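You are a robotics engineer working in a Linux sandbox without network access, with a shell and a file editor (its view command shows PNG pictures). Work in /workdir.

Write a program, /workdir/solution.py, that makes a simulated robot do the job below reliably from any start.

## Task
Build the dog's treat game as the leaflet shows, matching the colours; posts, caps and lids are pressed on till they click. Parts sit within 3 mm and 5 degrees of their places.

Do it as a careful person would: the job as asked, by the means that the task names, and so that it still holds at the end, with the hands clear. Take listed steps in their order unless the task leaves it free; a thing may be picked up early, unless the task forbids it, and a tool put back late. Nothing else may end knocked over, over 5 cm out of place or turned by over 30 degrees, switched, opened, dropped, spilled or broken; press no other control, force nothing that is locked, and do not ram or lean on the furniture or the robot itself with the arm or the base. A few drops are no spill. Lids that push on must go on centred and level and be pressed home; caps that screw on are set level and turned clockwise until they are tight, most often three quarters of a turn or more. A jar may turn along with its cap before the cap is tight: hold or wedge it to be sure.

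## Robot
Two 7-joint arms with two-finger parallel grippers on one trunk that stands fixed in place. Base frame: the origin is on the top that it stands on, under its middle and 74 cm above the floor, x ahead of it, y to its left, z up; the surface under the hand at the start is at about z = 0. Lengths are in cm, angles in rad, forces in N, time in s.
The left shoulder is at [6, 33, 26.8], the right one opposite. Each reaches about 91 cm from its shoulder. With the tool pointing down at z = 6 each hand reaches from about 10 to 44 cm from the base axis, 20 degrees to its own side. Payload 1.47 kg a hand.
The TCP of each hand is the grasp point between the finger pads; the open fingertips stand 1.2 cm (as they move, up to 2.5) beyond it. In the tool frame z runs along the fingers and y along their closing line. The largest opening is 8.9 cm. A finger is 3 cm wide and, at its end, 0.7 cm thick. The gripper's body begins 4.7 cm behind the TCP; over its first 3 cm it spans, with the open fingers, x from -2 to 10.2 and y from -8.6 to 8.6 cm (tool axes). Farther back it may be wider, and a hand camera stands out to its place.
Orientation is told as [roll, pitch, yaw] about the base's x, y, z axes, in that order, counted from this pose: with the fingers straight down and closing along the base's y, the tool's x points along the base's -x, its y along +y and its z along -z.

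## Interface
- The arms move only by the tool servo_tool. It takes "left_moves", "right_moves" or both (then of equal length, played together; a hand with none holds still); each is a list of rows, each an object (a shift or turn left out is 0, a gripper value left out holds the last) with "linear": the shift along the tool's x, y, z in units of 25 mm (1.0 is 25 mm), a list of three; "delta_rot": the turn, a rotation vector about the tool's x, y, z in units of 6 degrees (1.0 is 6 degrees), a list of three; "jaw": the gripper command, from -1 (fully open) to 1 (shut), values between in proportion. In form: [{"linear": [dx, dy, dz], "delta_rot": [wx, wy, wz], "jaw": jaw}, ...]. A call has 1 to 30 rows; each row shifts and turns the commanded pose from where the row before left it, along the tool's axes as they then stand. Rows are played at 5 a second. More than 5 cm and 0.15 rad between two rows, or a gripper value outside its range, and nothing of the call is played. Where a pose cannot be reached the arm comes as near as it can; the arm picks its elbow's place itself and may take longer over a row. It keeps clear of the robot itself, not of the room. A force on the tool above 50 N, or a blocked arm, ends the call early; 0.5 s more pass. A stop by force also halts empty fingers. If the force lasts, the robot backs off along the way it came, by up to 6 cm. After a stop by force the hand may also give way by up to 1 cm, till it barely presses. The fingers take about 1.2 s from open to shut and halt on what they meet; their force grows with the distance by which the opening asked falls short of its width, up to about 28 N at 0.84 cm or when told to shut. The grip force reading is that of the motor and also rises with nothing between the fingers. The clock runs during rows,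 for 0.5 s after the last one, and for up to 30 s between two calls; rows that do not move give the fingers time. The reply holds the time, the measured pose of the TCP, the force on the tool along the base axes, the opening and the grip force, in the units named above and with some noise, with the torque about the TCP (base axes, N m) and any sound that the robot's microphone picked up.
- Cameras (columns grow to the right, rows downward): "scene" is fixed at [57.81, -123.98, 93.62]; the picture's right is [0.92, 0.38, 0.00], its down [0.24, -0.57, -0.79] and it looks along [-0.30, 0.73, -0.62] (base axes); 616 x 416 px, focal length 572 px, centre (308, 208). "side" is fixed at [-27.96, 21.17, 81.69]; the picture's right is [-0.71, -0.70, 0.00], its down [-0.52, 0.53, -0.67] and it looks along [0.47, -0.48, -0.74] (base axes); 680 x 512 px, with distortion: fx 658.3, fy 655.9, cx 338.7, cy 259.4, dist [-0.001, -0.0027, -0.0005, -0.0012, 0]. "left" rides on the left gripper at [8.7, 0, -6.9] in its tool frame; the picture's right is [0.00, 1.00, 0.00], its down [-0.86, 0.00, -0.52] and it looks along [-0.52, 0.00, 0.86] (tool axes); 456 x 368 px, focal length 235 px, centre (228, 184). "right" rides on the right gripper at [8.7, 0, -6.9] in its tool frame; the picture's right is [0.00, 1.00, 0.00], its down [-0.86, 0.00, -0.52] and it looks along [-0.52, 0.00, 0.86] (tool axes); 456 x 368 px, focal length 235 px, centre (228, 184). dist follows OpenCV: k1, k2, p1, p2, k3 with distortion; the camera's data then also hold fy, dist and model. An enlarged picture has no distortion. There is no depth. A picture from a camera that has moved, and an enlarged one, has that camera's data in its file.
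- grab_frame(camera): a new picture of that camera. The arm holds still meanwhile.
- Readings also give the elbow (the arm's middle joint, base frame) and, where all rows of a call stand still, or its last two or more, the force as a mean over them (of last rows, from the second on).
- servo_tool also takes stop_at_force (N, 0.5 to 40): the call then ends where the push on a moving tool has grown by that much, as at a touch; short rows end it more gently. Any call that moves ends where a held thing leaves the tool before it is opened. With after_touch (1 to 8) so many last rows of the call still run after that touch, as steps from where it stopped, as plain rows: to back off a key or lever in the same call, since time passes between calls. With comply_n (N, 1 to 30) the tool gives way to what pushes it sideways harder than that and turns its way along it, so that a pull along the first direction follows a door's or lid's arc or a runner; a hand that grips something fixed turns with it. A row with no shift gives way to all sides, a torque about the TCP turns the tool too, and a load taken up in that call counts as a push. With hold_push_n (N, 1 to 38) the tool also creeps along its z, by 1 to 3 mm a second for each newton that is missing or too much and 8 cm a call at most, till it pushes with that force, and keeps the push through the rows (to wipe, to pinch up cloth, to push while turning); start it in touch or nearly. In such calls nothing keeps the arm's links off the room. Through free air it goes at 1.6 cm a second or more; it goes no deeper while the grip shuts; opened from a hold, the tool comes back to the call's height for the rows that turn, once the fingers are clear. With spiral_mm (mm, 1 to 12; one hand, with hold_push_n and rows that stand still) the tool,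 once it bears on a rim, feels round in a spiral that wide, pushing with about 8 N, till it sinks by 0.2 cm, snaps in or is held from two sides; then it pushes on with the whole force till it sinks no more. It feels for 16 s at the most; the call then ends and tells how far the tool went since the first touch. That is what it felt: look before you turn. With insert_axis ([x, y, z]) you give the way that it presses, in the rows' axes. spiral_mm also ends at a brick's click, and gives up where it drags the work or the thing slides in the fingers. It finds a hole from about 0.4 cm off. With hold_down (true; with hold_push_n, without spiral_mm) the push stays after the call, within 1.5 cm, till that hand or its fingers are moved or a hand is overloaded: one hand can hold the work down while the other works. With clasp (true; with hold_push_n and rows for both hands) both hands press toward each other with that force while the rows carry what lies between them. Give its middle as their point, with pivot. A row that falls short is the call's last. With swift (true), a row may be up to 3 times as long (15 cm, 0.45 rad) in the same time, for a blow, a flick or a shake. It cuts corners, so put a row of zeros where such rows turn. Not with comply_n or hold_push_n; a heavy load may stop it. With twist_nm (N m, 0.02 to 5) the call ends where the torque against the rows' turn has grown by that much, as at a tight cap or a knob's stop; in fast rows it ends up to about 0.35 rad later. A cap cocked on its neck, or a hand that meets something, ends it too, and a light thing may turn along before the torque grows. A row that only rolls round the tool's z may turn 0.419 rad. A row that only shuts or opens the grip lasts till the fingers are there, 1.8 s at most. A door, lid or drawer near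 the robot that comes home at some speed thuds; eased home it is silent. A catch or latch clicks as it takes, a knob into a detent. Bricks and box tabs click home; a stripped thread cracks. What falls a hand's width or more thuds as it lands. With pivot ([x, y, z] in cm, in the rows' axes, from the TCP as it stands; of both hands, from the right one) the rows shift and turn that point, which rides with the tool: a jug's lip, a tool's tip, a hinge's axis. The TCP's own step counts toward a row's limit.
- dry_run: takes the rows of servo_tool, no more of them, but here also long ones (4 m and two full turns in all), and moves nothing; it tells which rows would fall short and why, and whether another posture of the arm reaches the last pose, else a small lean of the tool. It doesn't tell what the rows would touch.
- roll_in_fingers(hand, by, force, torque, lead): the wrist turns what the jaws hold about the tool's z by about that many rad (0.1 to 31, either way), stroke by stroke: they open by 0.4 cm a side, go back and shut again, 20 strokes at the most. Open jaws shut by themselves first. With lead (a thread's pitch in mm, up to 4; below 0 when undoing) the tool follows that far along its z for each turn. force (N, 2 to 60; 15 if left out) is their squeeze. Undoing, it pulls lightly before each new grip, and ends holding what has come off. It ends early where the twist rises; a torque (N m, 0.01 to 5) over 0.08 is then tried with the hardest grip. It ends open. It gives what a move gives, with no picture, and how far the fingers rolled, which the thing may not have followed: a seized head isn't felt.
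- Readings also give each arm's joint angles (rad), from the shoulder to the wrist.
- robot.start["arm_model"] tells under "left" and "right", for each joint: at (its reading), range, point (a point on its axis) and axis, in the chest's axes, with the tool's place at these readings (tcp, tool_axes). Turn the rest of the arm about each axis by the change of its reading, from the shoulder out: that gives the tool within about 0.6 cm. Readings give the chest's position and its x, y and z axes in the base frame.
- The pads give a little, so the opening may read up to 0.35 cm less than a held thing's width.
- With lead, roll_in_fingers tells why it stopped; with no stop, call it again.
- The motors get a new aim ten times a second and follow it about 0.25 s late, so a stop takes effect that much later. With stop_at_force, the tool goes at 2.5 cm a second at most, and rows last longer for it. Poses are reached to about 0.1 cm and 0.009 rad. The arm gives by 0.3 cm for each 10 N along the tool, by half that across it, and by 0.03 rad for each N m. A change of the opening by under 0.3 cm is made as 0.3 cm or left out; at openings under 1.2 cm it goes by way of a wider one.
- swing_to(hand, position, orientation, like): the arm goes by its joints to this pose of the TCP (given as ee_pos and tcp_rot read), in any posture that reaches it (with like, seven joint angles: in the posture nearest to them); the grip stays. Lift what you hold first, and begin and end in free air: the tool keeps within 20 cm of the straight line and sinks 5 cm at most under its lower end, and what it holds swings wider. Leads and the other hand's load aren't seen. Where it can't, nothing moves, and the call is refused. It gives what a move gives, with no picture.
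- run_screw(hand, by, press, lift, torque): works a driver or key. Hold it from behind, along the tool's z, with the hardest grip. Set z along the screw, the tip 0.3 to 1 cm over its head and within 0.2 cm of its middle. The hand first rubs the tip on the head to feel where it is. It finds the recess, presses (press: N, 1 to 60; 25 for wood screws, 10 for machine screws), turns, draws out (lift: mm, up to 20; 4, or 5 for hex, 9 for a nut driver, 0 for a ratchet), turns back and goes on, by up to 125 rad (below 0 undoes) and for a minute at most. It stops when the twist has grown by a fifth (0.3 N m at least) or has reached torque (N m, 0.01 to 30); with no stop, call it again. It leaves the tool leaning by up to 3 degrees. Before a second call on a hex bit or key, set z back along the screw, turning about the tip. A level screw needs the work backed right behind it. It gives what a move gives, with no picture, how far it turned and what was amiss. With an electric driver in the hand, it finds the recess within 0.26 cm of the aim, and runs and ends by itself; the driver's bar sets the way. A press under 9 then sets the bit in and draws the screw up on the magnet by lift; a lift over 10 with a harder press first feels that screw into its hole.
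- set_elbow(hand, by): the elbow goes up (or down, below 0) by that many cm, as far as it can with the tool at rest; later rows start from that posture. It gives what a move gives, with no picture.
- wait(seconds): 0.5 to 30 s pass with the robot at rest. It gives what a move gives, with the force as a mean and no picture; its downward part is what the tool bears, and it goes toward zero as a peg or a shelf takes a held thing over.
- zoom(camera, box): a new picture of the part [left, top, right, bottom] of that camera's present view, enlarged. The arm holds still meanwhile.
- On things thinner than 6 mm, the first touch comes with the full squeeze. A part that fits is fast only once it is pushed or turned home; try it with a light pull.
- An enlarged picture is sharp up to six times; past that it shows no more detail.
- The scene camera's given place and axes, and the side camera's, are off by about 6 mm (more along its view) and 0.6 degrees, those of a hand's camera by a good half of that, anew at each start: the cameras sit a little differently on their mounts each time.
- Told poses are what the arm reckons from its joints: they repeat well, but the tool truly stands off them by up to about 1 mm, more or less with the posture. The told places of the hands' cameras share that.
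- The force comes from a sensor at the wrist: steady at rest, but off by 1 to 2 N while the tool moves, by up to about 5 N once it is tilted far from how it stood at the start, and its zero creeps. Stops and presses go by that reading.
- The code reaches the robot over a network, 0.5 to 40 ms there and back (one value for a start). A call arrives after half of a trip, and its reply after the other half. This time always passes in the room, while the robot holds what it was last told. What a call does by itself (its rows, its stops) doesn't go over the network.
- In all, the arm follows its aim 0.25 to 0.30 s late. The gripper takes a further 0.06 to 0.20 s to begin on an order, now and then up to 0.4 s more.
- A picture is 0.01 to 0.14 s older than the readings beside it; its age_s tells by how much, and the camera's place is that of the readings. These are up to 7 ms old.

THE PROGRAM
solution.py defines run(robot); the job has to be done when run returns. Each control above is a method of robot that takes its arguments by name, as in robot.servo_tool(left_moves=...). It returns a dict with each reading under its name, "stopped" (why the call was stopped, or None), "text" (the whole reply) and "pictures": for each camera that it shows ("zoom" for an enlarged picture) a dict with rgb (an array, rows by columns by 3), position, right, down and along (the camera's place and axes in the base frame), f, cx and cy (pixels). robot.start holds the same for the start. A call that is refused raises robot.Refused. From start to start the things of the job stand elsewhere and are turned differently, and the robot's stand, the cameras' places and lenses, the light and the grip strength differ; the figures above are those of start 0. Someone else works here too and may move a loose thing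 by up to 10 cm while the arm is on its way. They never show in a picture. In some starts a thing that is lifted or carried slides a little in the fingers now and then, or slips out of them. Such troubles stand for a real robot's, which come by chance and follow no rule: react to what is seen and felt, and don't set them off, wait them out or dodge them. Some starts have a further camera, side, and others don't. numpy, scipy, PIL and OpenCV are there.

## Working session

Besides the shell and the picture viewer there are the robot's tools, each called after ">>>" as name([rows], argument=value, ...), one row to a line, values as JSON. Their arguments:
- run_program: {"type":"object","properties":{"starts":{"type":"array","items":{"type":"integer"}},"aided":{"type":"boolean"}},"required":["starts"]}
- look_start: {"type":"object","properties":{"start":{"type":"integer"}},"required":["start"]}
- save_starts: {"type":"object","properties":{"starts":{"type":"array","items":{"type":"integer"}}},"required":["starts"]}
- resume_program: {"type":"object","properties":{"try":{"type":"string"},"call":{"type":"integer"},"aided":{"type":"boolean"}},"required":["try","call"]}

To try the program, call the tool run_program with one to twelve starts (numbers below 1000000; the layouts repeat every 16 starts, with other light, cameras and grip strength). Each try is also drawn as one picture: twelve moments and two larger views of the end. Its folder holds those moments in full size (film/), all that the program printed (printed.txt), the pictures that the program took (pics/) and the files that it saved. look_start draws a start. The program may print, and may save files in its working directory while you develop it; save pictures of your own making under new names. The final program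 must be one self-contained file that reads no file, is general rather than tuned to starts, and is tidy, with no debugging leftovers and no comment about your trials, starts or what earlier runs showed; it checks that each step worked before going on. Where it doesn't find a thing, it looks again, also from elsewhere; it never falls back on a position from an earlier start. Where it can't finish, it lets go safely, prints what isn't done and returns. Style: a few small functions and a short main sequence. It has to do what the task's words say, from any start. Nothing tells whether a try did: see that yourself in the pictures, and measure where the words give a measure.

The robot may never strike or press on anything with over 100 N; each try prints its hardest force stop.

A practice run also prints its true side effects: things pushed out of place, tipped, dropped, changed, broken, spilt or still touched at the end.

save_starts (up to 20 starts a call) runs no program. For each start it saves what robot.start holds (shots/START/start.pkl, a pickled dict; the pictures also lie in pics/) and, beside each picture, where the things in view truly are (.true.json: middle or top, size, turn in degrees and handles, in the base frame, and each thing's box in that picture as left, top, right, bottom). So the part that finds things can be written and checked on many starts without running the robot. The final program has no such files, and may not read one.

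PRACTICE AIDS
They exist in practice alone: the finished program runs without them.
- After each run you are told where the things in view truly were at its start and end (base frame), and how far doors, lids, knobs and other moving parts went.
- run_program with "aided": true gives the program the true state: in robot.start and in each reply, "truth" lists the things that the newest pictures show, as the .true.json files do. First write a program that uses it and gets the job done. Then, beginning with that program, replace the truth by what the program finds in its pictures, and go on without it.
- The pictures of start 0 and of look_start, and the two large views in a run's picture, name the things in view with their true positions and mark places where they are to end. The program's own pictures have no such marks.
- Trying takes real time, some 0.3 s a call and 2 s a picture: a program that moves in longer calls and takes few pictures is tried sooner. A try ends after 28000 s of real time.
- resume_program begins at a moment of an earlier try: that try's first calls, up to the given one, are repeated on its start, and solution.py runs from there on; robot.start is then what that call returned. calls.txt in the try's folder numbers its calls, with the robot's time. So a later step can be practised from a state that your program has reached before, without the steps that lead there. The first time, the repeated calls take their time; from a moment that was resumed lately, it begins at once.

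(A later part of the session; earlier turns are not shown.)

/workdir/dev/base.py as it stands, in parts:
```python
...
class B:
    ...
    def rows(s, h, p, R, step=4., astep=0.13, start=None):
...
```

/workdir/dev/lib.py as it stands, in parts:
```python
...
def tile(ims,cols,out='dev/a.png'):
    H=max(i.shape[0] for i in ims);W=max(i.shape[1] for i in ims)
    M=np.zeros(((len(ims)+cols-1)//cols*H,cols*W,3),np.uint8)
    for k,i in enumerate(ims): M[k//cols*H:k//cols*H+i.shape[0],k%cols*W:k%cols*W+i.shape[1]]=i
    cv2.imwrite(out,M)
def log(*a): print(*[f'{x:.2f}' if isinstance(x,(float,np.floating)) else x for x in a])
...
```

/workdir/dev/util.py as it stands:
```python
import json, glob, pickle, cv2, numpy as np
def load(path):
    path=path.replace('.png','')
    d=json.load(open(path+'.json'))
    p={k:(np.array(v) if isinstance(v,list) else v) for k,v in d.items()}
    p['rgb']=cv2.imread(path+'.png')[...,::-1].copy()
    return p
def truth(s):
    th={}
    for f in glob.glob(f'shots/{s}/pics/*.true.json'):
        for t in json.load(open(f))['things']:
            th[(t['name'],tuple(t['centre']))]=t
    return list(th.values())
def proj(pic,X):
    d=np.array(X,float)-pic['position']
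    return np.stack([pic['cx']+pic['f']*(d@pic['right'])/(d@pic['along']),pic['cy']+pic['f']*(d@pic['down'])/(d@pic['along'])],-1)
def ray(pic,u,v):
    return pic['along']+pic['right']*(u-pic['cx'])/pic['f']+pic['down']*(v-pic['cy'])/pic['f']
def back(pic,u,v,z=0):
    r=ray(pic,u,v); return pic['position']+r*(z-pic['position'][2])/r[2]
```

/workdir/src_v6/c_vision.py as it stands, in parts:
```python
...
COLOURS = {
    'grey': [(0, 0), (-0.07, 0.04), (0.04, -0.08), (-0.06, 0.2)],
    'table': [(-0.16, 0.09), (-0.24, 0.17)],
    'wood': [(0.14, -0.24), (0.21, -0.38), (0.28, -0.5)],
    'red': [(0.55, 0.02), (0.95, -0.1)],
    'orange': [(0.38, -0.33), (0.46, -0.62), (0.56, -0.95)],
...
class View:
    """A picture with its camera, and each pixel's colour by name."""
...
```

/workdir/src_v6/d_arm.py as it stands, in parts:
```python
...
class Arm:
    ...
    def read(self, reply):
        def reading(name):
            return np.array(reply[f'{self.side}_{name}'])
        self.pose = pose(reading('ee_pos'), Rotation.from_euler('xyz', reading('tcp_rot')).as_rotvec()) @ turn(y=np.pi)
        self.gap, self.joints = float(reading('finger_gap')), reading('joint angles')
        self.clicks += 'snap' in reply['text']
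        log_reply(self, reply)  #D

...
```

```bash
cd /workdir && cp dev/final_v6.py solution.py && md5sum solution.py && d=$(ls -d runs/*_start4009 | tail -1) && n=$(grep -n "===== orange lid" $d/log.txt | head -1 | cut -d: -f1) && sed -n "$n,\$p" $d/log.txt | grep -v -E "search|orient|^find|^over|^carry|^plan" | cut -c1-150 | head -70; d=$(ls -d runs/*_start4003 | tail -1); grep -B6 -A3 "^   ! .*above\|^   ! .*50 N\|blocked" $d/log.txt | cut -c1-160 | head -30
```

```text
08acc62bca213c944323f2bac514b5c3  solution.py
===== orange lid
fit#52 t=523.9 orange lid 1.00 [46.27  1.39  0.96] -0.26
last look 0.99 0.04
fit#53 t=542.5 orange lid 0.58 [ 31.93 -17.19  23.81] 83.76 [ 0.58 -0.12  1.98][  0.57  -5.97 -30.28] [-0.06  0.    2.51][ -0.06  -0.2  -30.15]
fit#54 t=542.5 board 0.98 [ 30.63 -23.58   1.46] -65.54
fit#55 t=542.5 tube 0.73 [ 32.34 -17.55   9.11] -65.73 [-0.    0.08  0.03][ 0.24 -0.05 -0.19]
dipped [1. 0. 0.] [ 2.52 -0.16  5.09] [-0.14  6.21  0.39]
righted [1. 0. 0.] [-2.22  0.    6.71] [-0.44 -0.03 -0.21]
lowered [1. 0. 0.] [-0.2  -0.01  5.  ] [ 0.02 -0.04 -0.28]
fit#56 t=559.0 orange lid 0.57 [ 31.82 -17.17  23.83] 83.64 [ 0.7  -0.14  1.98][  3.44 -14.95 -29.96] [ 0.58 -0.12  1.98][  0.57  -5.97 -30.28]
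fit#57 t=559.0 board 0.98 [ 30.61 -23.58   1.45] -65.58
fit#58 t=559.0 tube 0.74 [ 32.23 -17.57   9.12] -65.82 [-0.03 -0.07  0.05][-0.37  0.03 -0.24]
dipped [-1.  0.  0.] [-3.61  0.16  4.53] [-0.19 -6.58 -0.27]
righted [-1.  0.  0.] [2.01 0.44 4.68] [ 0.64 -0.16 -0.33]
lowered [-1.  0.  0.] [-0.22  1.71  3.62] [-0.46 -0.1   0.17]
fit#59 t=576.6 orange lid 0.59 [ 32.   -17.18  23.86] 83.10 [ 0.69 -0.11  1.96][  6.2  -21.21 -29.45] [ 0.7  -0.14  1.98][  3.44 -14.95 -29.96]
fit#60 t=576.6 board 0.97 [ 30.63 -23.59   1.48] -65.59
fit#61 t=576.6 tube 0.74 [ 32.25 -17.52   9.16] -65.79 [-0.09 -0.04  0.06][-0.31  0.15 -0.19]
dipped [1. 0. 0.] [4.44 1.14 1.2 ] [-0.07  6.13  0.22]
righted [1. 0. 0.] [-3.12  0.25  3.27] [-0.01  0.23 -0.  ]
lowered [1. 0. 0.] [-0.22  0.29  2.18] [-0.22 -0.   -0.09]
fit#62 t=595.3 orange lid 0.66 [ 32.01 -17.37  23.84] 81.81 [ 0.76 -0.12  1.87][  9.48 -28.93 -28.36] [ 0.69 -0.11  1.96][  6.2  -21.21 -29.45]
TROUBLE 1 t=595.3 orange lid it was not made out in the hand
set down [0.08 0.11 0.43] [ 0.55  0.77  0.18  1.51 -0.06  1.25  0.21]
fit#63 t=621.8 board 0.90 [ 30.63 -23.57   1.44] -65.59
fit#64 t=636.3 orange lid 0.91 [45.79  1.35  0.81] -12.27 [45.8   1.33  0.06][ -1.25  -0.42 -12.28]
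    truth orange lid [-0.01  0.15  0.01] 0 1
error orange lid [  8.86  21.46 -13.1 ] [-0.17  0.19  0.82]
===== orange lid
fit#65 t=645.8 orange lid 1.00 [45.84  1.38  0.96] -11.29
last look 1.00 0.06
fit#66 t=664.4 orange lid 0.61 [ 31.98 -17.22  23.66] 54.28 [ 0.58 -0.1   2.01][  2.25  -5.28 -60.06] [0.02 0.01 2.49][ -0.28   0.03 -59.97]
fit#67 t=664.4 board 0.98 [ 30.63 -23.56   1.45] -65.56
fit#68 t=664.4 tube 0.75 [ 32.23 -17.41   9.16] -65.52 [-0.18  0.14  0.08][1.4  0.22 0.03]
dipped [1. 0. 0.] [2.49 1.38 4.75] [-0.24  6.36  0.16]
righted [1. 0. 0.] [-2.64  0.3   6.35] [ 0.01  0.06 -0.39]
lowered [1. 0. 0.] [-0.05  0.94  1.3 ] [-0.5  -0.06 -0.04]
fit#69 t=681.7 orange lid 0.53 [ 31.87 -17.28  23.83] 52.55 [ 0.81 -0.23  1.98][ 15.96 -25.34 -57.78] [ 0.58 -0.1   2.01][  2.25  -5.28 -60.06]
TROUBLE 2 t=681.7 orange lid it was not made out in the hand
set down [-0.01  0.03  1.2 ] [ 0.6   0.52  0.12  1.92 -0.07  0.81 -0.09]
fit#70 t=707.8 board 0.89 [ 30.62 -23.58   1.44] -65.55
fit#71 t=722.2 orange lid 0.94 [45.91  1.21  0.79] 0.16 [45.92  1.23  0.04][ 1.72 -0.76  0.17]
    truth orange lid [ 0.01  0.11 -0.01] 0 2
error orange lid [ 14.26  18.29 -13.07] [-0.07  0.2  -1.78]
===== orange lid
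fit#72 t=732.6 orange lid 1.00 [45.94  1.22  0.95] 0.82
last look 0.99 0.03
fit#73 t=751.6 orange lid 0.58 [ 31.85 -17.13  23.75] 84.38 [ 0.56 -0.1   2.02][  0.85  -5.43 -29.91] [ 0.04 -0.01  2.5 ][  0.27  -0.07 -29.76]
fit#74 t=751.6 board 0.98 [ 30.62 -23.55   1.48] -65.55
fit#75 t=751.6 tube 0.78 [ 32.24 -17.44   9.19] -65.69 [-0.13  0.03  0.09][ 0.21  0.33 -0.15]
dipped [1. 0. 0.] [2.83 0.41 4.19] [-0.31  6.44 -0.01]
righted [1. 0. 0.] [-2.25 -0.11  7.75] [ 0.19 -0.03  0.43]
lowered [1. 0. 0.] [-0.72  0.23  5.85] [ 0.37  0.25 -0.13]
fit#76 t=768.4 orange lid 0.61 [ 31.76 -17.15  23.71] 84.03 [ 0.59 -0.09  2.05][  1.79  -9.42 -29.96] [ 0.56 -0.1   2.02][  0.85  -5.43 -29.91]
fit#77 t=768.4 board 0.98 [ 30.63 -23.56   1.47] -65.54
fit#78 t=768.4 tube 0.79 [ 32.31 -17.46   9.19] -65.63 [-0.12  0.15  0.11][ 1.06  0.46 -0.09]
dipped [-1.  0.  0.] [-4.59 -0.64  6.62] [ 0.07 -5.88  0.03]
righted [-1.  0.  0.] [2.44 0.83 6.5 ] [-0.02 -0.21  0.  ]
lowered [-1.  0.  0.] [-0.91 -0.22  4.59] [-0.08 -0.21 -0.18]
fit#79 t=785.9 orange lid 0.31 [ 31.79 -17.26  24.16] 84.65 [ 0.45 -0.24  1.67][  0.44  -4.8  -30.03] [ 0.59 -0.09  2.05][  1.79  -9.42 -29.96]
TROUBLE 3 t=785.9 orange lid it was not made out in the hand
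set down [0.03 0.02 0.23] [ 0.77  0.57 -0.08  1.84  0.11  0.89  0.07]
fit#80 t=814.5 board 0.90 [ 30.64 -23.56   1.43] -65.55
fit#81 t=828.7 orange lid 0.95 [45.59  1.55  0.84] -1.35 [45.6   1.55  0.09][-0.34 -0.97 -1.35]
    truth orange lid [-0.01  0.15  0.04] 0 1
error orange lid [ 13.93  18.63 -13.08] [-0.09  0.23 -3.3 ]
===== orange lid
fit#82 t=838.5 orange lid 1.00 [45.61  1.55  0.96] -0.71
last look 1.00 0.03
fit#83 t=857.2 orange lid 0.57 [ 31.88 -17.1   23.89] 84.20 [ 0.61 -0.11  1.93][  0.79  -6.   -30.05] [0.02 0.   2.45][ -0.07  -0.15 -29.79]
```

```bash
cd /workdir && cat > dev/t23.py <<'EOF'
exec(open('/workdir/dev/lib.py').read())
d='runs/039_start4009'
calls={int(l.split()[0]):float(l.split()[1]) for l in open(d+'/calls.txt') if l[0].isdigit()}
ns=[n for n,t in calls.items() if abs(t-542.5)<0.06]; print(ns)
fs=[f for n in ns for f in glob.glob(f'{d}/pics/{n:03d}_*.png')]; print(fs)
PAL=np.array([(128,128,128),(200,150,100),(120,180,220),(0,0,255),(0,128,255),(0,255,255),(0,200,0),(255,0,0)],np.uint8)
ims=[cv2.imread(d+'/fit053.jpg')]
for f in fs[:2]:
    v=View(load(f)); lab=np.argmax([v.maps[c] for c in COLOURS],0); ims+=[cv2.imread(f),PAL[lab]]
    lg=np.log(v.rgb+6); a,b=lg[...,0]-lg[...,1],lg[...,2]-lg[...,1]; t=np.hypot(a+0.19,b-0.12)<0.13; print(f,t.mean())
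tile(ims,3)
EOF
python3 dev/t23.py
```

```text
[373, 374, 375]
['runs/039_start4009/pics/374_right.png']
runs/039_start4009/pics/374_right.png 0.0038198417238749045
```

View /workdir/dev/a.png

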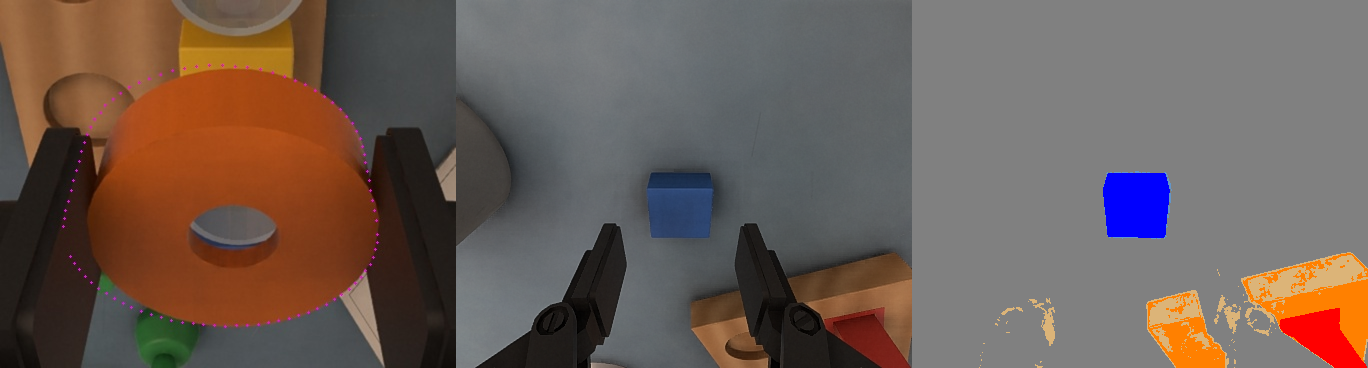

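```bash
cd /workdir && cat > dev/t24.py <<'EOF'
exec(open('/workdir/dev/lib.py').read())
def chroma(f):
    rgb=cv2.GaussianBlur(np.float32(cv2.imread(f)[...,::-1]),(0,0),1); lg=np.log(rgb+6); return rgb,lg[...,0]-lg[...,1],lg[...,2]-lg[...,1]
def mode(a,b):
    H,xe,ye=np.histogram2d(a.ravel(),b.ravel(),bins=100,range=[[-.5,.5],[-.5,.5]]); H=cv2.GaussianBlur(H,(0,0),2); i,j=np.unravel_index(H.argmax(),H.shape); return xe[i]+.005,ye[j]+.005
seen=set(); rows=[]
for d in sorted(glob.glob('runs/0*_start*'))[::-1]:
    s=int(d.split('start')[1])
    fs=sorted(glob.glob(d+'/pics/*_right.png')+glob.glob(d+'/pics/*_left.png'))
    if s in seen or len(fs)<40: continue
    seen.add(s)
    for cam in ('left','right'):
        ff=[f for f in fs if cam in f]
        if len(ff)<20: continue
        M=np.array([mode(*chroma(f)[1:]) for f in ff[4::3]]); m=np.median(M,0); ok=norm(M-m,axis=1)<0.15
        rows.append((np.hypot(m[0]+0.19,m[1]-0.12),s,cam,m,M[ok].std(0),ok.mean()))
rows.sort(key=lambda r:-r[0])
for r in rows[:12]: print('%.2f'%r[0],*r[1:5],'%.2f'%r[5])
A=np.array([r[3] for r in rows]); print(len(A),A.mean(0),A.std(0),A.min(0),A.max(0),np.corrcoef(A.T)[0,1], np.mean([r[4] for r in rows],0))
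print('start pictures')
out=[]
for d in sorted(glob.glob('shots/*')):
    for cam in ('left','right','scene','side'):
        for f in glob.glob(f'{d}/pics/*_{cam}.png'):
            rgb,a,b=chroma(f)
            if cam in ('left','right'): out.append((cam,d[6:],np.array(mode(a,b))))
print(np.array([o[2] for o in out]).round(2).tolist()[:0], len(out))
d='runs/039_start4009'
print([np.round(mode(*chroma(f)[1:]),2).tolist() for f in sorted(glob.glob(d+'/pics/*png'))[:16]], [f.split('_')[-1][:-4] for f in sorted(glob.glob(d+'/pics/*png'))[:16]])
EOF
python3 dev/t24.py
```

```text
0.19 4009 right [-0.03  0.02] [0.01 0.  ] 1.00
0.11 110 right [-0.14  0.03] [0.01 0.  ] 1.00
0.10 74 left [-0.29  0.16] [0. 0.] 1.00
0.10 103 right [-0.28  0.17] [0. 0.] 0.96
0.10 4005 right [-0.14  0.04] [0. 0.] 1.00
0.09 0 right [-0.11  0.07] [0.01 0.01] 1.00
0.09 55 right [-0.27  0.17] [0.01 0.01] 1.00
0.08 81 right [-0.24  0.18] [0.01 0.01] 1.00
0.07 4006 right [-0.24  0.17] [0.01 0.01] 1.00
0.07 4001 right [-0.24  0.17] [0.01 0.  ] 1.00
0.07 4011 right [-0.24  0.16] [0.01 0.  ] 1.00
0.07 95 right [-0.24  0.16] [0.01 0.01] 0.88
63 [-0.2   0.11] [0.04 0.04] [-0.29  0.02] [-0.03  0.18] -0.8023404828978717 [0.01 0.01]
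start pictures
[] 48
[[-0.14, 0.09], [-0.04, 0.03], [0.0, -0.08], [0.03, -0.03], [-0.14, 0.09], [-0.04, 0.03], [0.0, -0.08], [0.03, -0.03], [-0.03, 0.03], [-0.03, 0.02], [-0.02, 0.02], [-0.02, 0.02], [0.36, -0.4], [-0.02, 0.02], [0.36, -0.4], [-0.03, 0.02]] ['left', 'right', 'scene', 'side', 'left', 'right', 'scene', 'side', 'right', 'right', 'right', 'right', 'zoom', 'right', 'zoom', 'right']
```

```bash
cd /workdir && md5sum solution.py dev/final_v6.py && wc -l src/* && ls runs | tail -20 && cat src/c_vision.py
```

```text
08acc62bca213c944323f2bac514b5c3  solution.py
08acc62bca213c944323f2bac514b5c3  dev/final_v6.py
   85 src/a_geometry.py
  181 src/b_kit.py
  266 src/c_vision.py
  186 src/d_arm.py
  196 src/e_bench.py
  178 src/f_plan.py
  330 src/g_steps.py
 1422 total
037_start108
037_start109
037_start110
037_start116
037_start96
037_start97
038_start4001
038_start4002
038_start4003
038_start4005
038_start4006
038_start4007
038_start4008
038_start4009
038_start4011
038_start4013
038_start4014
038_start4015
039_start4003
039_start4009


# ---------------------------------------------------------------- seeing

# Typical values of log(red / green) and log(blue / green).
COLOURS = {
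    'grey': [(0, 0), (-0.07, 0.04), (0.04, -0.08), (-0.06, 0.2)],
    'table': [(-0.16, 0.09), (-0.24, 0.17)],
    'wood': [(0.14, -0.24), (0.21, -0.38), (0.28, -0.5)],
    'red': [(0.55, 0.02), (0.95, -0.1)],
    'orange': [(0.38, -0.33), (0.46, -0.62), (0.56, -0.95)],
    'yellow': [(0.11, -0.6), (0.16, -1.05)],
    'green': [(-0.45, -0.28), (-0.8, -0.52), (-0.3, -0.6)],
    'blue': [(-0.29, 0.38), (-0.58, 0.54)],
}


def camera_pose(picture):
    axes = np.array([picture['right'], picture['down'], picture['along']]).T
    return pose(picture['position'], Rotation.from_matrix(axes).as_rotvec())


def sample(image, uv):
    uv = np.float32(uv)
    flat = uv.reshape(-1, uv.shape[-2], 2)
    values = [cv2.remap(image, flat[i:i + 30000], None, cv2.INTER_LINEAR) for i in range(0, len(flat), 30000)]
    return np.concatenate(values).reshape(uv.shape[:-1] + image.shape[2:])


class View:
    """A picture with its camera, and each pixel's colour by name."""

    def __init__(self, picture, arm=None):
        self.arm, self.told = arm, camera_pose(picture)
        self.f, self.centre = picture['f'], np.array([picture['cx'], picture['cy']]) - 0.5
        self.rgb = cv2.GaussianBlur(np.float32(picture['rgb']), (0, 0), 0.7)
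        self.size = np.array(self.rgb.shape[1::-1])
        log = np.log(self.rgb + 6)
        a, b = log[..., 0] - log[..., 1], log[..., 2] - log[..., 1]
        table = np.hypot(a + 0.19, b - 0.12) < 0.13
        if table.mean() > 0.2:      # the table's known hue takes out the camera's colour cast
            a, b = a - np.median(a[table]) - 0.2, b - np.median(b[table]) + 0.12
        nearest = np.argmin([np.min([np.hypot(a - p, b - q) for p, q in typical], 0)
                             for typical in COLOURS.values()], 0)
        self.maps = {name: np.float32(nearest == i) for i, name in enumerate(COLOURS)}
        self.maps['pale'] = np.log(self.rgb.min(2) + 10) / 0.3
        fingers = [moved(arm.pose, box(*ranges)) for ranges in finger_boxes(arm.gap + 0.2)] if arm else []
        self.fingers = [faces_of(corners) for corners in fingers]
        self.clear = np.ones(self.size[::-1], np.float32)   # 0 where the fingers hide the scene
        for corners in fingers and [*fingers, np.vstack(fingers[2::3])]:
            cv2.fillConvexPoly(self.clear, self.polygon(corners), 0)

    def camera(self):
        return self.told @ self.arm.mount_error if self.arm else self.told

    def project(self, points):
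        q = moved(inv(self.camera()), points)
        return q[..., :2] / np.maximum(q[..., 2:], 0.5) * self.f + self.centre

    def shows(self, uv, margin=3):
        return ((uv > margin) & (uv < self.size - 1 - margin)).all(-1)

    def sees(self, thing):
        """The share of the thing that is in the picture and not behind the fingers."""
        return sample(self.clear, self.project(moved(thing.pose, thing.corners))).mean()

    def scale(self, point):
        """Pixels for each cm at that point."""
        return self.f / norm(point - self.told[:3, 3])

    def polygon(self, points):
        return cv2.convexHull(np.int32(np.clip(self.project(points), -3e4, 3e4).round()))

    def paint(self, things):
        """For each pixel the number of the colour that these things should give it."""
        image, eye = np.zeros(self.size[::-1], np.uint8), self.told[:3, 3]
        for thing in sorted(things, key=lambda thing: (thing.name != 'board', -norm(thing.centre() - eye))):
            for piece in thing.pieces if thing.name != 'tube' else []:
                number = 0 if piece.hole else list(COLOURS).index(piece.colour)
                cv2.fillConvexPoly(image, self.polygon(moved(thing.pose, piece.corners)), number)
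        return image

    def outline(self, thing, others):
        """Yields each piece's colour, the points of its outline that should show, and their outward normals."""
        painted = self.paint([thing, *others])
        solids = self.fingers + [other.hull() for other in others if norm(other.centre() - thing.centre()) < 30]
        for piece in [piece for piece in thing.pieces if (abs(thing.pose[2, 2]) > 0.7) in piece.shows]:
            uv = self.project(moved(thing.pose, piece.corners))
            order = cv2.convexHull(np.float32(uv), returnPoints=False)[:, 0]
            uv, corners = uv[order], piece.corners[np.r_[order, order[0]]]
            length = np.r_[0, np.cumsum(norm(np.diff(corners, axis=0), axis=1))]
            along = np.arange(0.1, length[-1], max(0.2, length[-1] / 150))
            points = np.column_stack([np.interp(along, length, c) for c in corners.T])
            way = (np.roll(uv, -1, 0) - uv)[np.searchsorted(length, along) - 1]
            normals = way[:, ::-1] * (1, -1) / (norm(way, axis=1)[:, None] + 1e-9) * (-1 if piece.hole else 1)
            placed = moved(thing.pose, points)
            uv = self.project(placed)
            keep = self.shows(uv, 5)
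            for faces in solids:
                keep &= ~hides(faces, self.camera()[:3, 3], placed)
            if piece.colour != 'pale':
                beside = np.int32((uv + 3 * normals)[keep].round())
                keep[keep] = painted[beside[:, 1], beside[:, 0]] != list(COLOURS).index(piece.colour)
            if keep.any():
                yield piece.colour, points[keep], normals[keep]

    def edges(self, uv, normals, colour, reach):
        """Where that colour ends along each normal, within reach pixels, and whether it does."""
        steps = np.arange(-reach - 3, reach + 3.1, 0.5)
        rays = uv[:, None] + normals[:, None] * steps[:, None]
        values = sample(self.maps[colour], rays)
        drop = np.clip(values[:, :-6] - values[:, 6:], 0, None)
        best = np.argmax(np.minimum(drop, 1) * (1 - 0.5 * (steps[3:-3] / (reach + 2)) ** 2) + 0.01 * drop, 1)
        found = drop[np.arange(len(uv)), best] > (0.2 if colour == 'pale' else 0.45)
        rgb = sample(self.rgb, rays)
        contrast, at = norm(rgb[:, 2:] - rgb[:, :-2], axis=2) ** 3, steps[3:-3][best]
        for _ in range(2):
            weights = contrast * (abs(steps[1:-1] - at[:, None]) <= 1.6) + 1e-9
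            at = weights @ steps[1:-1] / weights.sum(1)
        return uv + normals * at[:, None], found & self.shows(uv + normals * at[:, None])

    def evidence(self, colour, known, around):
        """For each pixel: 1 where it speaks for a further thing of that colour, -1 where against."""
        maps = self.maps
        if colour == 'pale':
            scale, pale = self.scale(around), maps['pale']
            usual = cv2.medianBlur(np.uint8(pale * 12), min(int(12 * scale), 250) | 1) / np.float32(12)
            white = np.uint8(pale > np.median(pale[self.clear > 0]) + 1.2)
            _, labels, stats, _ = cv2.connectedComponentsWithStats(white)
            large = cv2.dilate(white * (stats[labels, cv2.CC_STAT_AREA] > 90 * scale ** 2), np.ones((5, 5)))
            paler = (pale - usual) * (maps['table'] + maps['grey']) * (1 - large)
            return np.clip(cv2.dilate(paler, np.ones((3, 3))) * 2 - 0.5, -0.5, 1) * self.clear
        votes = 1.2 * maps[colour] - 0.2 - 0.8 * (maps['table'] + (colour != 'wood') * maps['wood'])
        taken = np.uint8(self.paint(known) == list(COLOURS).index(colour))
        return votes * (cv2.dilate(taken, np.ones((5, 5))) == 0) * self.clear


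# How far a thing may be off its expected pose: shifts along x, y and z, and turns about them.
ON_TABLE = (1, 1, 0.05, 0.003, 0.003, 0.3)
ROUGHLY = (1, 1, 0.3, 0.05, 0.05, 0.3)
ANYHOW = (1.5, 1.5, 1.5, 0.3, 0.3, 0.3)
SEATED = (0.1, 0.1, 0.1, 0.015, 0.015, 0.03)
IN_HAND = (0.5, 0.1, 0.3, 0.01, 0.1, 0.015)
ROLLS_IN_HAND = (0.5, 0.1, 0.3, 0.015, 0.1, 0.15)


def fit(thing, views, others, spread, reach=0.6, axes=np.eye(4), riders=(), camera_spread=()):
    """Moves the thing till its outline lies on the edges seen; returns the share of it that does.

    The riders move along and count as a part of it. With camera_spread the error in the mounting
    of the views' camera is found too.
    """
    frame, spread = pose(thing.centre(), turn_of(axes)), np.r_[spread, camera_spread]
    start, x, share = inv(frame) @ thing.pose, np.zeros(len(spread)), 0.

    def misses(x):
        thing.pose = frame @ pose(x[:3], x[3:6]) @ start
        if camera_spread:
            views[0].arm.mount_error = pose(x[6:9], x[9:])
        return np.concatenate([((view.project(moved(member.pose, points)) - edges) * normals).sum(1)
                               for view, member, points, normals, edges in seen]) / scales

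    def residuals(x):
        miss, soft = misses(x), np.maximum(reach / 5, 0.4 / scales)
        tamed = np.sign(miss) * soft * np.sqrt(np.log1p((miss / soft) ** 2))
        return np.r_[tamed / np.maximum(0.015, 0.3 / scales) * np.sqrt(30 / len(miss)), x / spread]

    for reach in (reach, reach / 2, 0.2, 0.1):
        seen, scales, wanted = [], [], 0
        for view, member in product(views, (thing, *riders)):
            scale = view.scale(member.centre())
            rest = [other for other in (thing, *others) if other is not member]
            for colour, points, normals in view.outline(member, rest):
                uv = view.project(moved(member.pose, points))
                edges, found = view.edges(uv, normals, colour, max(2, round(reach * scale)))
                seen.append((view, member, points[found], normals[found], edges[found]))
                scales += [scale] * found.sum()
                wanted += len(points)
        if len(scales) < 12:
            return 0.
        scales = np.array(scales)
        x = least_squares(residuals, x, x_scale=spread, max_nfev=25, ftol=1e-4).x
        share = np.sum(abs(misses(x)) < np.maximum(0.06, 1.2 / scales)) / wanted
    return share


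def probes(thing, rest):
    """Groups of points on the thing: the colour that should show, the points, and how to sum them up."""
    if thing.name == 'tube':
        wall = lathe((2.07, 10), n=14) if abs(rest[2, 2]) > 0.7 else box((-1.4, 0, 1.4), [0], (2, 4, 6, 8, 9.4))
        pins = box((-3.8, -2.9, -2.4, 2.4, 2.9, 3.8), [0], [6.5])
        return [('pale', points, np.mean) for points in (wall, lathe((1.5, 0.5), n=8), pins)]
    groups = []
    for piece in thing.pieces:
        middle = piece.corners.mean(0)
        corners = piece.corners[::max(1, len(piece.corners) // 12)] - middle
        if piece.colour == thing.colour:
            points = np.vstack([middle + corners * size for size in (0.85, 0.55, 0.2)])
            groups += [(piece.colour, points, np.mean)] * (3 if thing.name == 'board' else 1)
        elif not piece.hole:
            groups.append((piece.colour, middle + lathe((1.2, 0), (1.9, 0), (2.6, 0), n=8), np.max))
    return groups


def search(thing, views, others, around, radius, rest=np.eye(4), heights=(0,), least=0.2):
    """Yields the likeliest poses of the thing lying like rest at one of these heights, best first."""
    groups = probes(thing, rest)
    votes = [{colour: view.evidence(colour, others, around) for colour in {group[0] for group in groups}}
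             for view in views]
    line = np.arange(-radius, radius, 1.2 if thing.name == 'board' else 0.5)
    places = box(line + around[0], line + around[1], heights)
    for other in others:
        places = places[outside(other.hull(), places + (0, 0, 1)).max(1) > 0.8]

    def scores(places, T, groups):
        total, weight = 0., 0.6
        for view, vote in zip(views, votes):
            for colour, points, sum_up in groups:
                uv = view.project(places[:, None] + moved(T, points))
                total += sum_up(sample(vote[colour], uv), 1) / len(groups)
                weight += sample(view.clear, uv).mean(1) / len(groups)
        return total / weight

    colour, points, _ = groups[0]
    if thing.name != 'tube' or abs(rest[2, 2]) < 0.7:
        points = points.mean(0) + (points - points.mean(0))[::2] * 0.4
    places = places[np.argsort(-scores(places, rest, [(colour, points, np.mean)]))[:500 * min(4, len(heights))]]
    symmetry = thing.kind.symmetry if abs(rest[2, 2]) > 0.7 else 1
    turns = [turn(z=yaw) @ rest for yaw in np.arange(0, 2 * np.pi / symmetry, np.pi / 18)] if symmetry else [rest]
    table = np.array([scores(places, T, groups) for T in turns])
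    least = max(least, 0.7 * table.max())
    log('   search', thing, table.max())  #D
    for _ in range(3):
        i, j = np.unravel_index(np.argmax(table), table.shape)
        if table[i, j] > least:
            yield pose(places[j]) @ turns[i]
        table[:, norm(places - places[j], axis=1) < 5] = 0


def fit_best(thing, starts, views, *arguments, **options):
    """Fits the thing from each of these poses and keeps the best, or the first if that is nearly as good."""
    results = [(0., 0., thing.pose)]
    for i, thing.pose in enumerate(starts):
        share = fit(thing, views, *arguments, **options)
        share *= min(1, max(view.sees(thing) for view in views) / 0.6)
        results.append((share * (1 if i else 1.1), share, thing.pose))
    _, share, thing.pose = max(results, key=lambda result: result[0])
    return share


def orient(part, views):
    """Of the poses with the same outline, gives the part the one whose slot or hollow is seen where it should be."""
    def score(T):
        total = 0.
        for view, (normal, *points) in product(views, marks(part.name)):
            ray = view.told[:3, 3] - moved(T, points[0][0])
            uv = view.project(moved(T, points))
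            hollow, *beside = np.log(sample(view.rgb, uv).max(2) + 10)
            total += (max(0, T[:3, :3] @ normal @ ray / norm(ray) - 0.1) * sample(view.clear, uv).mean()
                      * (min(np.median(abs((hollow - beside).sum(0))), 0.3) - 0.08))
        return total

    flip = shift(z=part.height) @ turn(x=np.pi)
    poses = [part.pose @ T for T in (np.eye(4), turn(z=np.pi / 2), flip, flip @ turn(z=np.pi / 2))]
    log('orient', part, np.array([score(T) for T in poses]))  #D
    part.pose = max(poses[:4 if part.name == 'post' else 3], key=lambda T: score(T) + 0.007 * (T is poses[0]))
```

```bash
cd /workdir && cat src/a_geometry.py src/b_kit.py && cat dev/lib.py dev/t24.py dev/build.py
```

```text
"""Builds the dog's treat game: posts, tubes, caps, lids and cups, in the leaflet's order.

Lengths are in cm, angles in rad. A pose is a 4 x 4 matrix.
"""
from contextlib import suppress
from dataclasses import dataclass
from functools import lru_cache, partial
from itertools import product

import cv2
import numpy as np
from numpy.linalg import inv, norm
from scipy.optimize import least_squares
from scipy.spatial import ConvexHull
from scipy.spatial.transform import Rotation


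# ---------------------------------------------------------------- geometry

def pose(position=(0, 0, 0), turn=(0, 0, 0)):
    """The pose with this position and this rotation vector."""
    T = np.eye(4)
    T[:3, :3], T[:3, 3] = Rotation.from_rotvec(turn).as_matrix(), position
    return T


def shift(x=0., y=0., z=0.):
    return pose((x, y, z))


def turn(x=0., y=0., z=0.):
    return pose(turn=(x, y, z))


def turn_of(T):
    return Rotation.from_matrix(T[:3, :3]).as_rotvec()


def heading_of(direction):
    return np.arctan2(direction[1], direction[0])


def moved(T, points):
    return np.asarray(points) @ T[:3, :3].T + T[:3, 3]


def unlike(A, B):
    """How much two poses differ: 1 for 15 cm, or for 20 degrees."""
    return norm((A - B)[:3, 3]) / 15 + norm((A - B)[:3, :3]) / 0.5


def wrap(angle):
    return (angle + np.pi) % (2 * np.pi) - np.pi


def box(xs, ys, zs):
    return np.array(list(product(xs, ys, zs)), float)


def lathe(*rings, n=36):
    """Points on circles about z, each given as (radius, height)."""
    a = np.arange(n) * 2 * np.pi / n
    return np.vstack([np.c_[r * np.cos(a), r * np.sin(a), np.full(n, z)] for r, z in rings])


def faces_of(points):
    """The planes that bound the points' convex hull."""
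    return np.unique(ConvexHull(points).equations.round(3), axis=0)


def outside(faces, points):
    """How far each point lies outside each plane."""
    return points @ faces[:, :3].T + faces[:, 3]


def hides(faces, eye, points):
    """Whether that convex solid is in the way from the eye to each point."""
    a, b = outside(faces, eye), outside(faces, points)
    crossing = a / (a - b + 1e-12)
    return np.where(a >= b, crossing, 0).max(1) < np.minimum(np.where(a < b, crossing, 1).min(1), 1)


def hand_pose(position, heading, tilt=0.):
    """Fingers down, the camera's side toward heading; tilt leans the fingers that way."""
    return pose(position, (0, 0, heading)) @ turn(x=np.pi) @ turn(y=tilt)


# ---------------------------------------------------------------- the kit and the hand
# A part's frame has its origin in the middle of its foot, z up and x along its slot or pins.
# The board's x runs along the row of sockets.

SOCKETS = {'red': -9.6, 'yellow': 0., 'blue': 9.6}
SOCKET_ROW, WELL_ROW, BOARD_TOP = 4., -4.32, 2.7


@dataclass
class Kind:
    symmetry: int           # turns about z that leave it the same; 0 for a round one
    width: float = 0.       # between the fingers
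    grip: float = 0.        # height down to which the fingertips take it
    seat: float = 0.        # height of its foot in the finished game
    depth: float = 0.       # how far it sinks from the first touch to there
    edge: float = 0.        # from its axis to the edge that goes in first; below 0 if it goes over its mate
    hover: float = 0.       # from this far above, the camera sees it and its place apart
    press_gap: float = 0.   # opening of the fingertips that press it home; 0 if it does not click
    most_tilt: float = 0.8  # of the hand that puts it in
    on_side: float = 90.    # its tilt, in degrees, when it has fallen over


KINDS = {
    'board': Kind(1),
    'post': Kind(2, 3.0, 9.0, 0.9, 1.8, 2.12, 12., 1.3),
    'tube': Kind(2, 4.4, 6.6, 4.1, 2.65, 0., 7.5),
    'cap': Kind(4, 3.8, 0.25, 11.7, 1.2, -2.2, 6.5, 1.3, most_tilt=0.65),
    'lid': Kind(0, 5.0, 0.25, 13.05, 1.05, -2.25, 8.5, 2.2, most_tilt=0.35),
    'cup': Kind(0, 1.86, 3.3, 1.9, 0.8, 2.5, 11., most_tilt=0.95, on_side=115.),
}


@dataclass
class Piece:
    """A convex solid, or a hole in one, whose outline is looked for in the pictures."""
    corners: np.ndarray
    colour: str
    hole: bool = False
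    shows: tuple = (True, False)    # whether it shows on a standing thing (True), on a lying one (False)


def square(half, *heights):
    return box((-half, half), (-half, half), heights)


def board_pieces(colour):
    pieces = [Piece(box((-14.5, 14.5), (-8.5, 8.5), (0.3, BOARD_TOP)), colour)]
    for name, x in SOCKETS.items():
        pieces += [Piece(square(half, BOARD_TOP) + (x, SOCKET_ROW, 0), name, hole)
                   for half, hole in ((2.2, False), (1.56, True))]
        pieces.append(Piece(lathe((2.63, BOARD_TOP)) + (x, WELL_ROW, 0), 'pale', hole=True))
    return pieces


def tube_pieces(colour):
    bosses = [moved(shift(z=6.5) @ turn(y=side * np.pi / 2), lathe((0.8, 2.15), (0.8, 3.1))) for side in (1, -1)]
    return [Piece(lathe((2.2, 0), (2.2, 0.8)), colour), Piece(lathe((2.2, 0), (2.2, 10)), colour, shows=(False,)),
            Piece(lathe((1.93, 10)), colour, hole=True, shows=(True,)),
            *[Piece(corners, colour, shows=(True,)) for corners in (lathe((2.2, 10)), *bosses)]]


SHAPES = {
    'board': board_pieces,
    'post': lambda colour: [Piece(square(1.486, 0.01, 11.99), colour)],
    'tube': tube_pieces,
    'cap': lambda colour: [Piece(square(1.885, 0.01, 1.99), colour)],
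    'lid': lambda colour: [Piece(lathe((2.5, 0), (2.5, 1.5)), colour)],
    'cup': lambda colour: [Piece(lathe((2.5, 0), (2.5, 1.2), (1.7, 3.1)), colour),
                           Piece(lathe((0.93, 3), (0.93, 4.6)), colour)],
}


def marks(name):
    """What the outline does not tell: a face's normal, points on a hollow in it and points beside them."""
    if name == 'post':
        cuts = [((0, 0, 1), box((-1.2, -0.9, 0.9, 1.2), [0], [12]))]
        cuts += [((x, 0, 0), box([1.5 * x], [0], (10.4, 10.8, 11.2, 11.6))) for x in (1, -1)]
        return [(normal, cut, cut + (0, 1, 0), cut - (0, 1, 0)) for normal, cut in cuts]
    if name == 'cap':
        ring = np.vstack([moved(turn(z=i * np.pi / 2), box([1], (-0.6, 0, 0.6), [0])) for i in range(4)])
        return [((0, 0, -1), 1.3 * ring, 1.72 * ring)]
    return [((0, 0, -1), lathe((1.95, 0)), lathe((2.36, 0)))] if name == 'lid' else []


class Thing:
    def __init__(self, name, colour, place=None):
        self.name, self.colour, self.kind = name, colour, KINDS[name]
        self.pieces = SHAPES[name](colour)
        self.corners = np.vstack([piece.corners for piece in self.pieces])
        self.middle, self.height = (self.corners.min(0) + self.corners.max(0)) / 2, self.corners[:, 2].max()
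        pins = box((-4.5, 4.5), (0,), (6.5,)) if name == 'tube' else self.corners[:0]
        self.faces = faces_of(np.vstack([self.corners, pins]))
        self.place = None if place is None else shift(*place, self.kind.seat)   # on the board
        self.local = self.base = None   # once it is built in, its base is the board and it moves with that
        self.taken_from = None          # its pose when it was last picked up
        self.presses, self.clicked, self.done = 0, False, False

    def __str__(self):
        return self.name if self.name in ('board', 'tube') else f'{self.colour} {self.name}'

    @property
    def pose(self):
        return self.base.pose @ self.local if self.base else self.local

    @pose.setter
    def pose(self, T):
        self.local = inv(self.base.pose) @ T if self.base else T

    def rest_on(self, base):
        self.base, self.pose = base, self.pose

    def centre(self):
        return moved(self.pose, self.middle)

    def upright(self):
        return self.pose[2, 2] > 0.9

    def lowest(self):
        return moved(self.pose, self.corners)[:, 2].min()

    def rests(self):
        """Poses in which it can lie on the table, with its middle over the origin."""
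        tilts = (0, self.kind.on_side, 180)[:3 if self.name == 'cup' else 2]
        poses = [turn(x=np.radians(tilt)) @ shift(*-self.middle) for tilt in tilts]
        return [shift(z=-moved(T, self.corners)[:, 2].min()) @ T for T in poses]

    def settle(self, tolerance):
        """Lays it flat on the table or the board, if it is within that angle of a pose in which it can lie."""
        up = self.pose[2, :3]
        side = np.pi / 2 * round(heading_of(up) / (np.pi / 2)) if self.name in ('post', 'cap') else heading_of(up)
        ups = [moved(turn(z=side) @ turn(y=tilt), (0, 0, 1)) for tilt in np.radians((0, self.kind.on_side, 180))]
        axis = np.cross(max(ups, key=up.dot), up)
        if norm(axis) < tolerance:
            self.pose = self.pose @ shift(*self.middle) @ turn(*axis) @ shift(*-self.middle)
        level = 0 if self.lowest() < 2 else BOARD_TOP
        if self.lowest() < level + 0.9:
            self.pose = shift(z=level - self.lowest()) @ self.pose

    def hull(self):
        return self.faces @ inv(self.pose)


def parts_in_order():
    sockets = [(colour, (x, SOCKET_ROW)) for colour, x in SOCKETS.items()]
    between = [(x / 2, SOCKET_ROW) for x in SOCKETS.values() if x]
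    return ([Thing('post', *socket) for socket in sockets] + [Thing('tube', 'pale', place) for place in between]
            + [Thing('cap', *socket) for socket in sockets] + [Thing('lid', 'orange', place) for place in between]
            + [Thing('cup', 'green', (x, WELL_ROW)) for x in SOCKETS.values()])


def alike(part, T):
    """The poses in which the part would look the same as at T."""
    n = part.kind.symmetry or 48
    return [T @ turn(z=2 * np.pi * i / n) for i in range(n)]


def tip_depth(gap):
    """How far the fingertips stand beyond the TCP."""
    return np.interp(gap, (1.8, 3.8, 5, 6.5, 8.9), (2.5, 2.4, 2.26, 1.97, 1.2))


def finger_boxes(gap):
    """The fingers as ranges of x, y and z in the tool's frame."""
    y, tip = gap / 2, tip_depth(gap)
    one = [((-1.5, 1.5), (y, y + 0.8), (tip - 1.7, tip)), ((-1.5, 1.5), (y, y + 1.9), (tip - 4.2, tip - 1.7)),
           ((-2, 2), (y, y + 4.2), (-8, tip - 4.7))]
    return one + [(xs, (-ys[1], -ys[0]), zs) for xs, ys, zs in one]


WRIST_POINTS = box((-4, 0, 4), np.linspace(-9.5, 9.5, 7), (-4, 0, 4))


@lru_cache
def hand_points(gap):
    """Points that fill the fingers, the hand's body, its camera and the knuckles."""
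    y = np.interp(gap, (0, 3, 8.9), (5.2, 6.6, 8.7))
    body = [((-6.2, 4), (-6, 6), (-22, -7.7)), ((2, 10.2), (-2.2, 2.2), (-13, -4.7)), ((-1, 1), (-y, y), (-7, -4))]
    return np.vstack([box(*(np.linspace(a, b, min(5, int((b - a) / 0.9) + 2)) for a, b in ranges))
                      for ranges in finger_boxes(gap) + body])
import sys,os,glob,json,time
sys.path.insert(0,'/workdir/dev')
from util import load, truth
exec(''.join(open(f).read() for f in sorted(glob.glob('/workdir/src/*.py'))))
np.set_printoptions(precision=2,suppress=True,linewidth=160)
def yaw_of(T): return np.degrees(np.arctan2(T[1,0],T[0,0]))
def draw(view,things,sc=2,others=()):
    im=cv2.resize(np.clip(view.rgb,0,255).astype(np.uint8)[...,::-1],None,fx=sc,fy=sc,interpolation=cv2.INTER_CUBIC).copy()
    things=[t for t in things if t.pose is not None]
    for t in things:
        for c,P,n in view.outline(t,[o for o in [*things,*others] if o is not t]):
            for u in view.project(moved(t.pose,P)): cv2.circle(im,tuple(np.round((u+0.5)*sc-0.5).astype(int)),1 if sc>1.5 else 0,(255,0,255),-1)
    return im
def tile(ims,cols,out='dev/a.png'):
    H=max(i.shape[0] for i in ims);W=max(i.shape[1] for i in ims)
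    M=np.zeros(((len(ims)+cols-1)//cols*H,cols*W,3),np.uint8)
    for k,i in enumerate(ims): M[k//cols*H:k//cols*H+i.shape[0],k%cols*W:k%cols*W+i.shape[1]]=i
    cv2.imwrite(out,M)
def log(*a): print(*[f'{x:.2f}' if isinstance(x,(float,np.floating)) else x for x in a])
def load_bench(f):
    import pickle
    d=pickle.load(open(f,'rb')); b=object.__new__(Bench); b.board,b.parts=Thing('board','wood'),parts_in_order(); b.board.pose=d['board']
    for p,(T,base,c) in zip(b.parts,d['parts']):
        p.base=b.board if base else None; p.clicked=c
        if T is not None: p.pose=T
    b.arms=[]
    for a in d['arms']:
        x=object.__new__(Arm); vars(x).update(a); x.beyond=[]; b.arms.append(x)
    b.arm=b.arms[1]; b.overviews=[]
    for v in d['views']:
        x=object.__new__(View); vars(x).update(v); x.arm={'left':b.arms[0],'right':b.arms[1],None:None}[v['side']]
        x.free=np.float32(np.unpackbits(v['free'])[:np.prod(v['size'])].reshape(v['size'][::-1])); b.overviews.append(x)
    return b,(b.parts[d['part']] if d['part'] is not None else None),d['truth']
MOUNT=pose((8.7,0,-6.9),Rotation.from_matrix(np.array([[0,1,0],[-0.857,0,-0.515],[-0.515,0,0.857]]).T).as_rotvec())
def load_view(b,f,gap=0.,wide=None):
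    p=load(f); w=load(wide) if wide else p
    arm=b.arms[0 if 'left' in (wide or f) else 1]; arm.pose=camera_pose(w)@inv(MOUNT); arm.gap=gap
    return View(p,arm)
exec(open('/workdir/dev/lib.py').read())
def chroma(f):
    rgb=cv2.GaussianBlur(np.float32(cv2.imread(f)[...,::-1]),(0,0),1); lg=np.log(rgb+6); return rgb,lg[...,0]-lg[...,1],lg[...,2]-lg[...,1]
def mode(a,b):
    H,xe,ye=np.histogram2d(a.ravel(),b.ravel(),bins=100,range=[[-.5,.5],[-.5,.5]]); H=cv2.GaussianBlur(H,(0,0),2); i,j=np.unravel_index(H.argmax(),H.shape); return xe[i]+.005,ye[j]+.005
seen=set(); rows=[]
for d in sorted(glob.glob('runs/0*_start*'))[::-1]:
    s=int(d.split('start')[1])
    fs=sorted(glob.glob(d+'/pics/*_right.png')+glob.glob(d+'/pics/*_left.png'))
    if s in seen or len(fs)<40: continue
    seen.add(s)
    for cam in ('left','right'):
        ff=[f for f in fs if cam in f]
        if len(ff)<20: continue
        M=np.array([mode(*chroma(f)[1:]) for f in ff[4::3]]); m=np.median(M,0); ok=norm(M-m,axis=1)<0.15
        rows.append((np.hypot(m[0]+0.19,m[1]-0.12),s,cam,m,M[ok].std(0),ok.mean()))
rows.sort(key=lambda r:-r[0])
for r in rows[:12]: print('%.2f'%r[0],*r[1:5],'%.2f'%r[5])
A=np.array([r[3] for r in rows]); print(len(A),A.mean(0),A.std(0),A.min(0),A.max(0),np.corrcoef(A.T)[0,1], np.mean([r[4] for r in rows],0))
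print('start pictures')
out=[]
for d in sorted(glob.glob('shots/*')):
    for cam in ('left','right','scene','side'):
        for f in glob.glob(f'{d}/pics/*_{cam}.png'):
            rgb,a,b=chroma(f)
            if cam in ('left','right'): out.append((cam,d[6:],np.array(mode(a,b))))
print(np.array([o[2] for o in out]).round(2).tolist()[:0], len(out))
d='runs/039_start4009'
print([np.round(mode(*chroma(f)[1:]),2).tolist() for f in sorted(glob.glob(d+'/pics/*png'))[:16]], [f.split('_')[-1][:-4] for f in sorted(glob.glob(d+'/pics/*png'))[:16]])
import sys,glob
s=''.join(open(f).read() for f in sorted(glob.glob('/workdir/src/*.py')))
if 'final' in sys.argv: s=''.join(l for l in s.splitlines(True) if not l.rstrip().endswith('#D'))
else: s+=open('/workdir/dev/debug.py').read()
for f in sys.argv[1:]:
    if f.endswith('.py'): s+='\n\n'+open(f).read()
open('/workdir/solution.py','w').write(s); compile(s,'solution.py','exec'); print(len(s.splitlines()),'lines')
```

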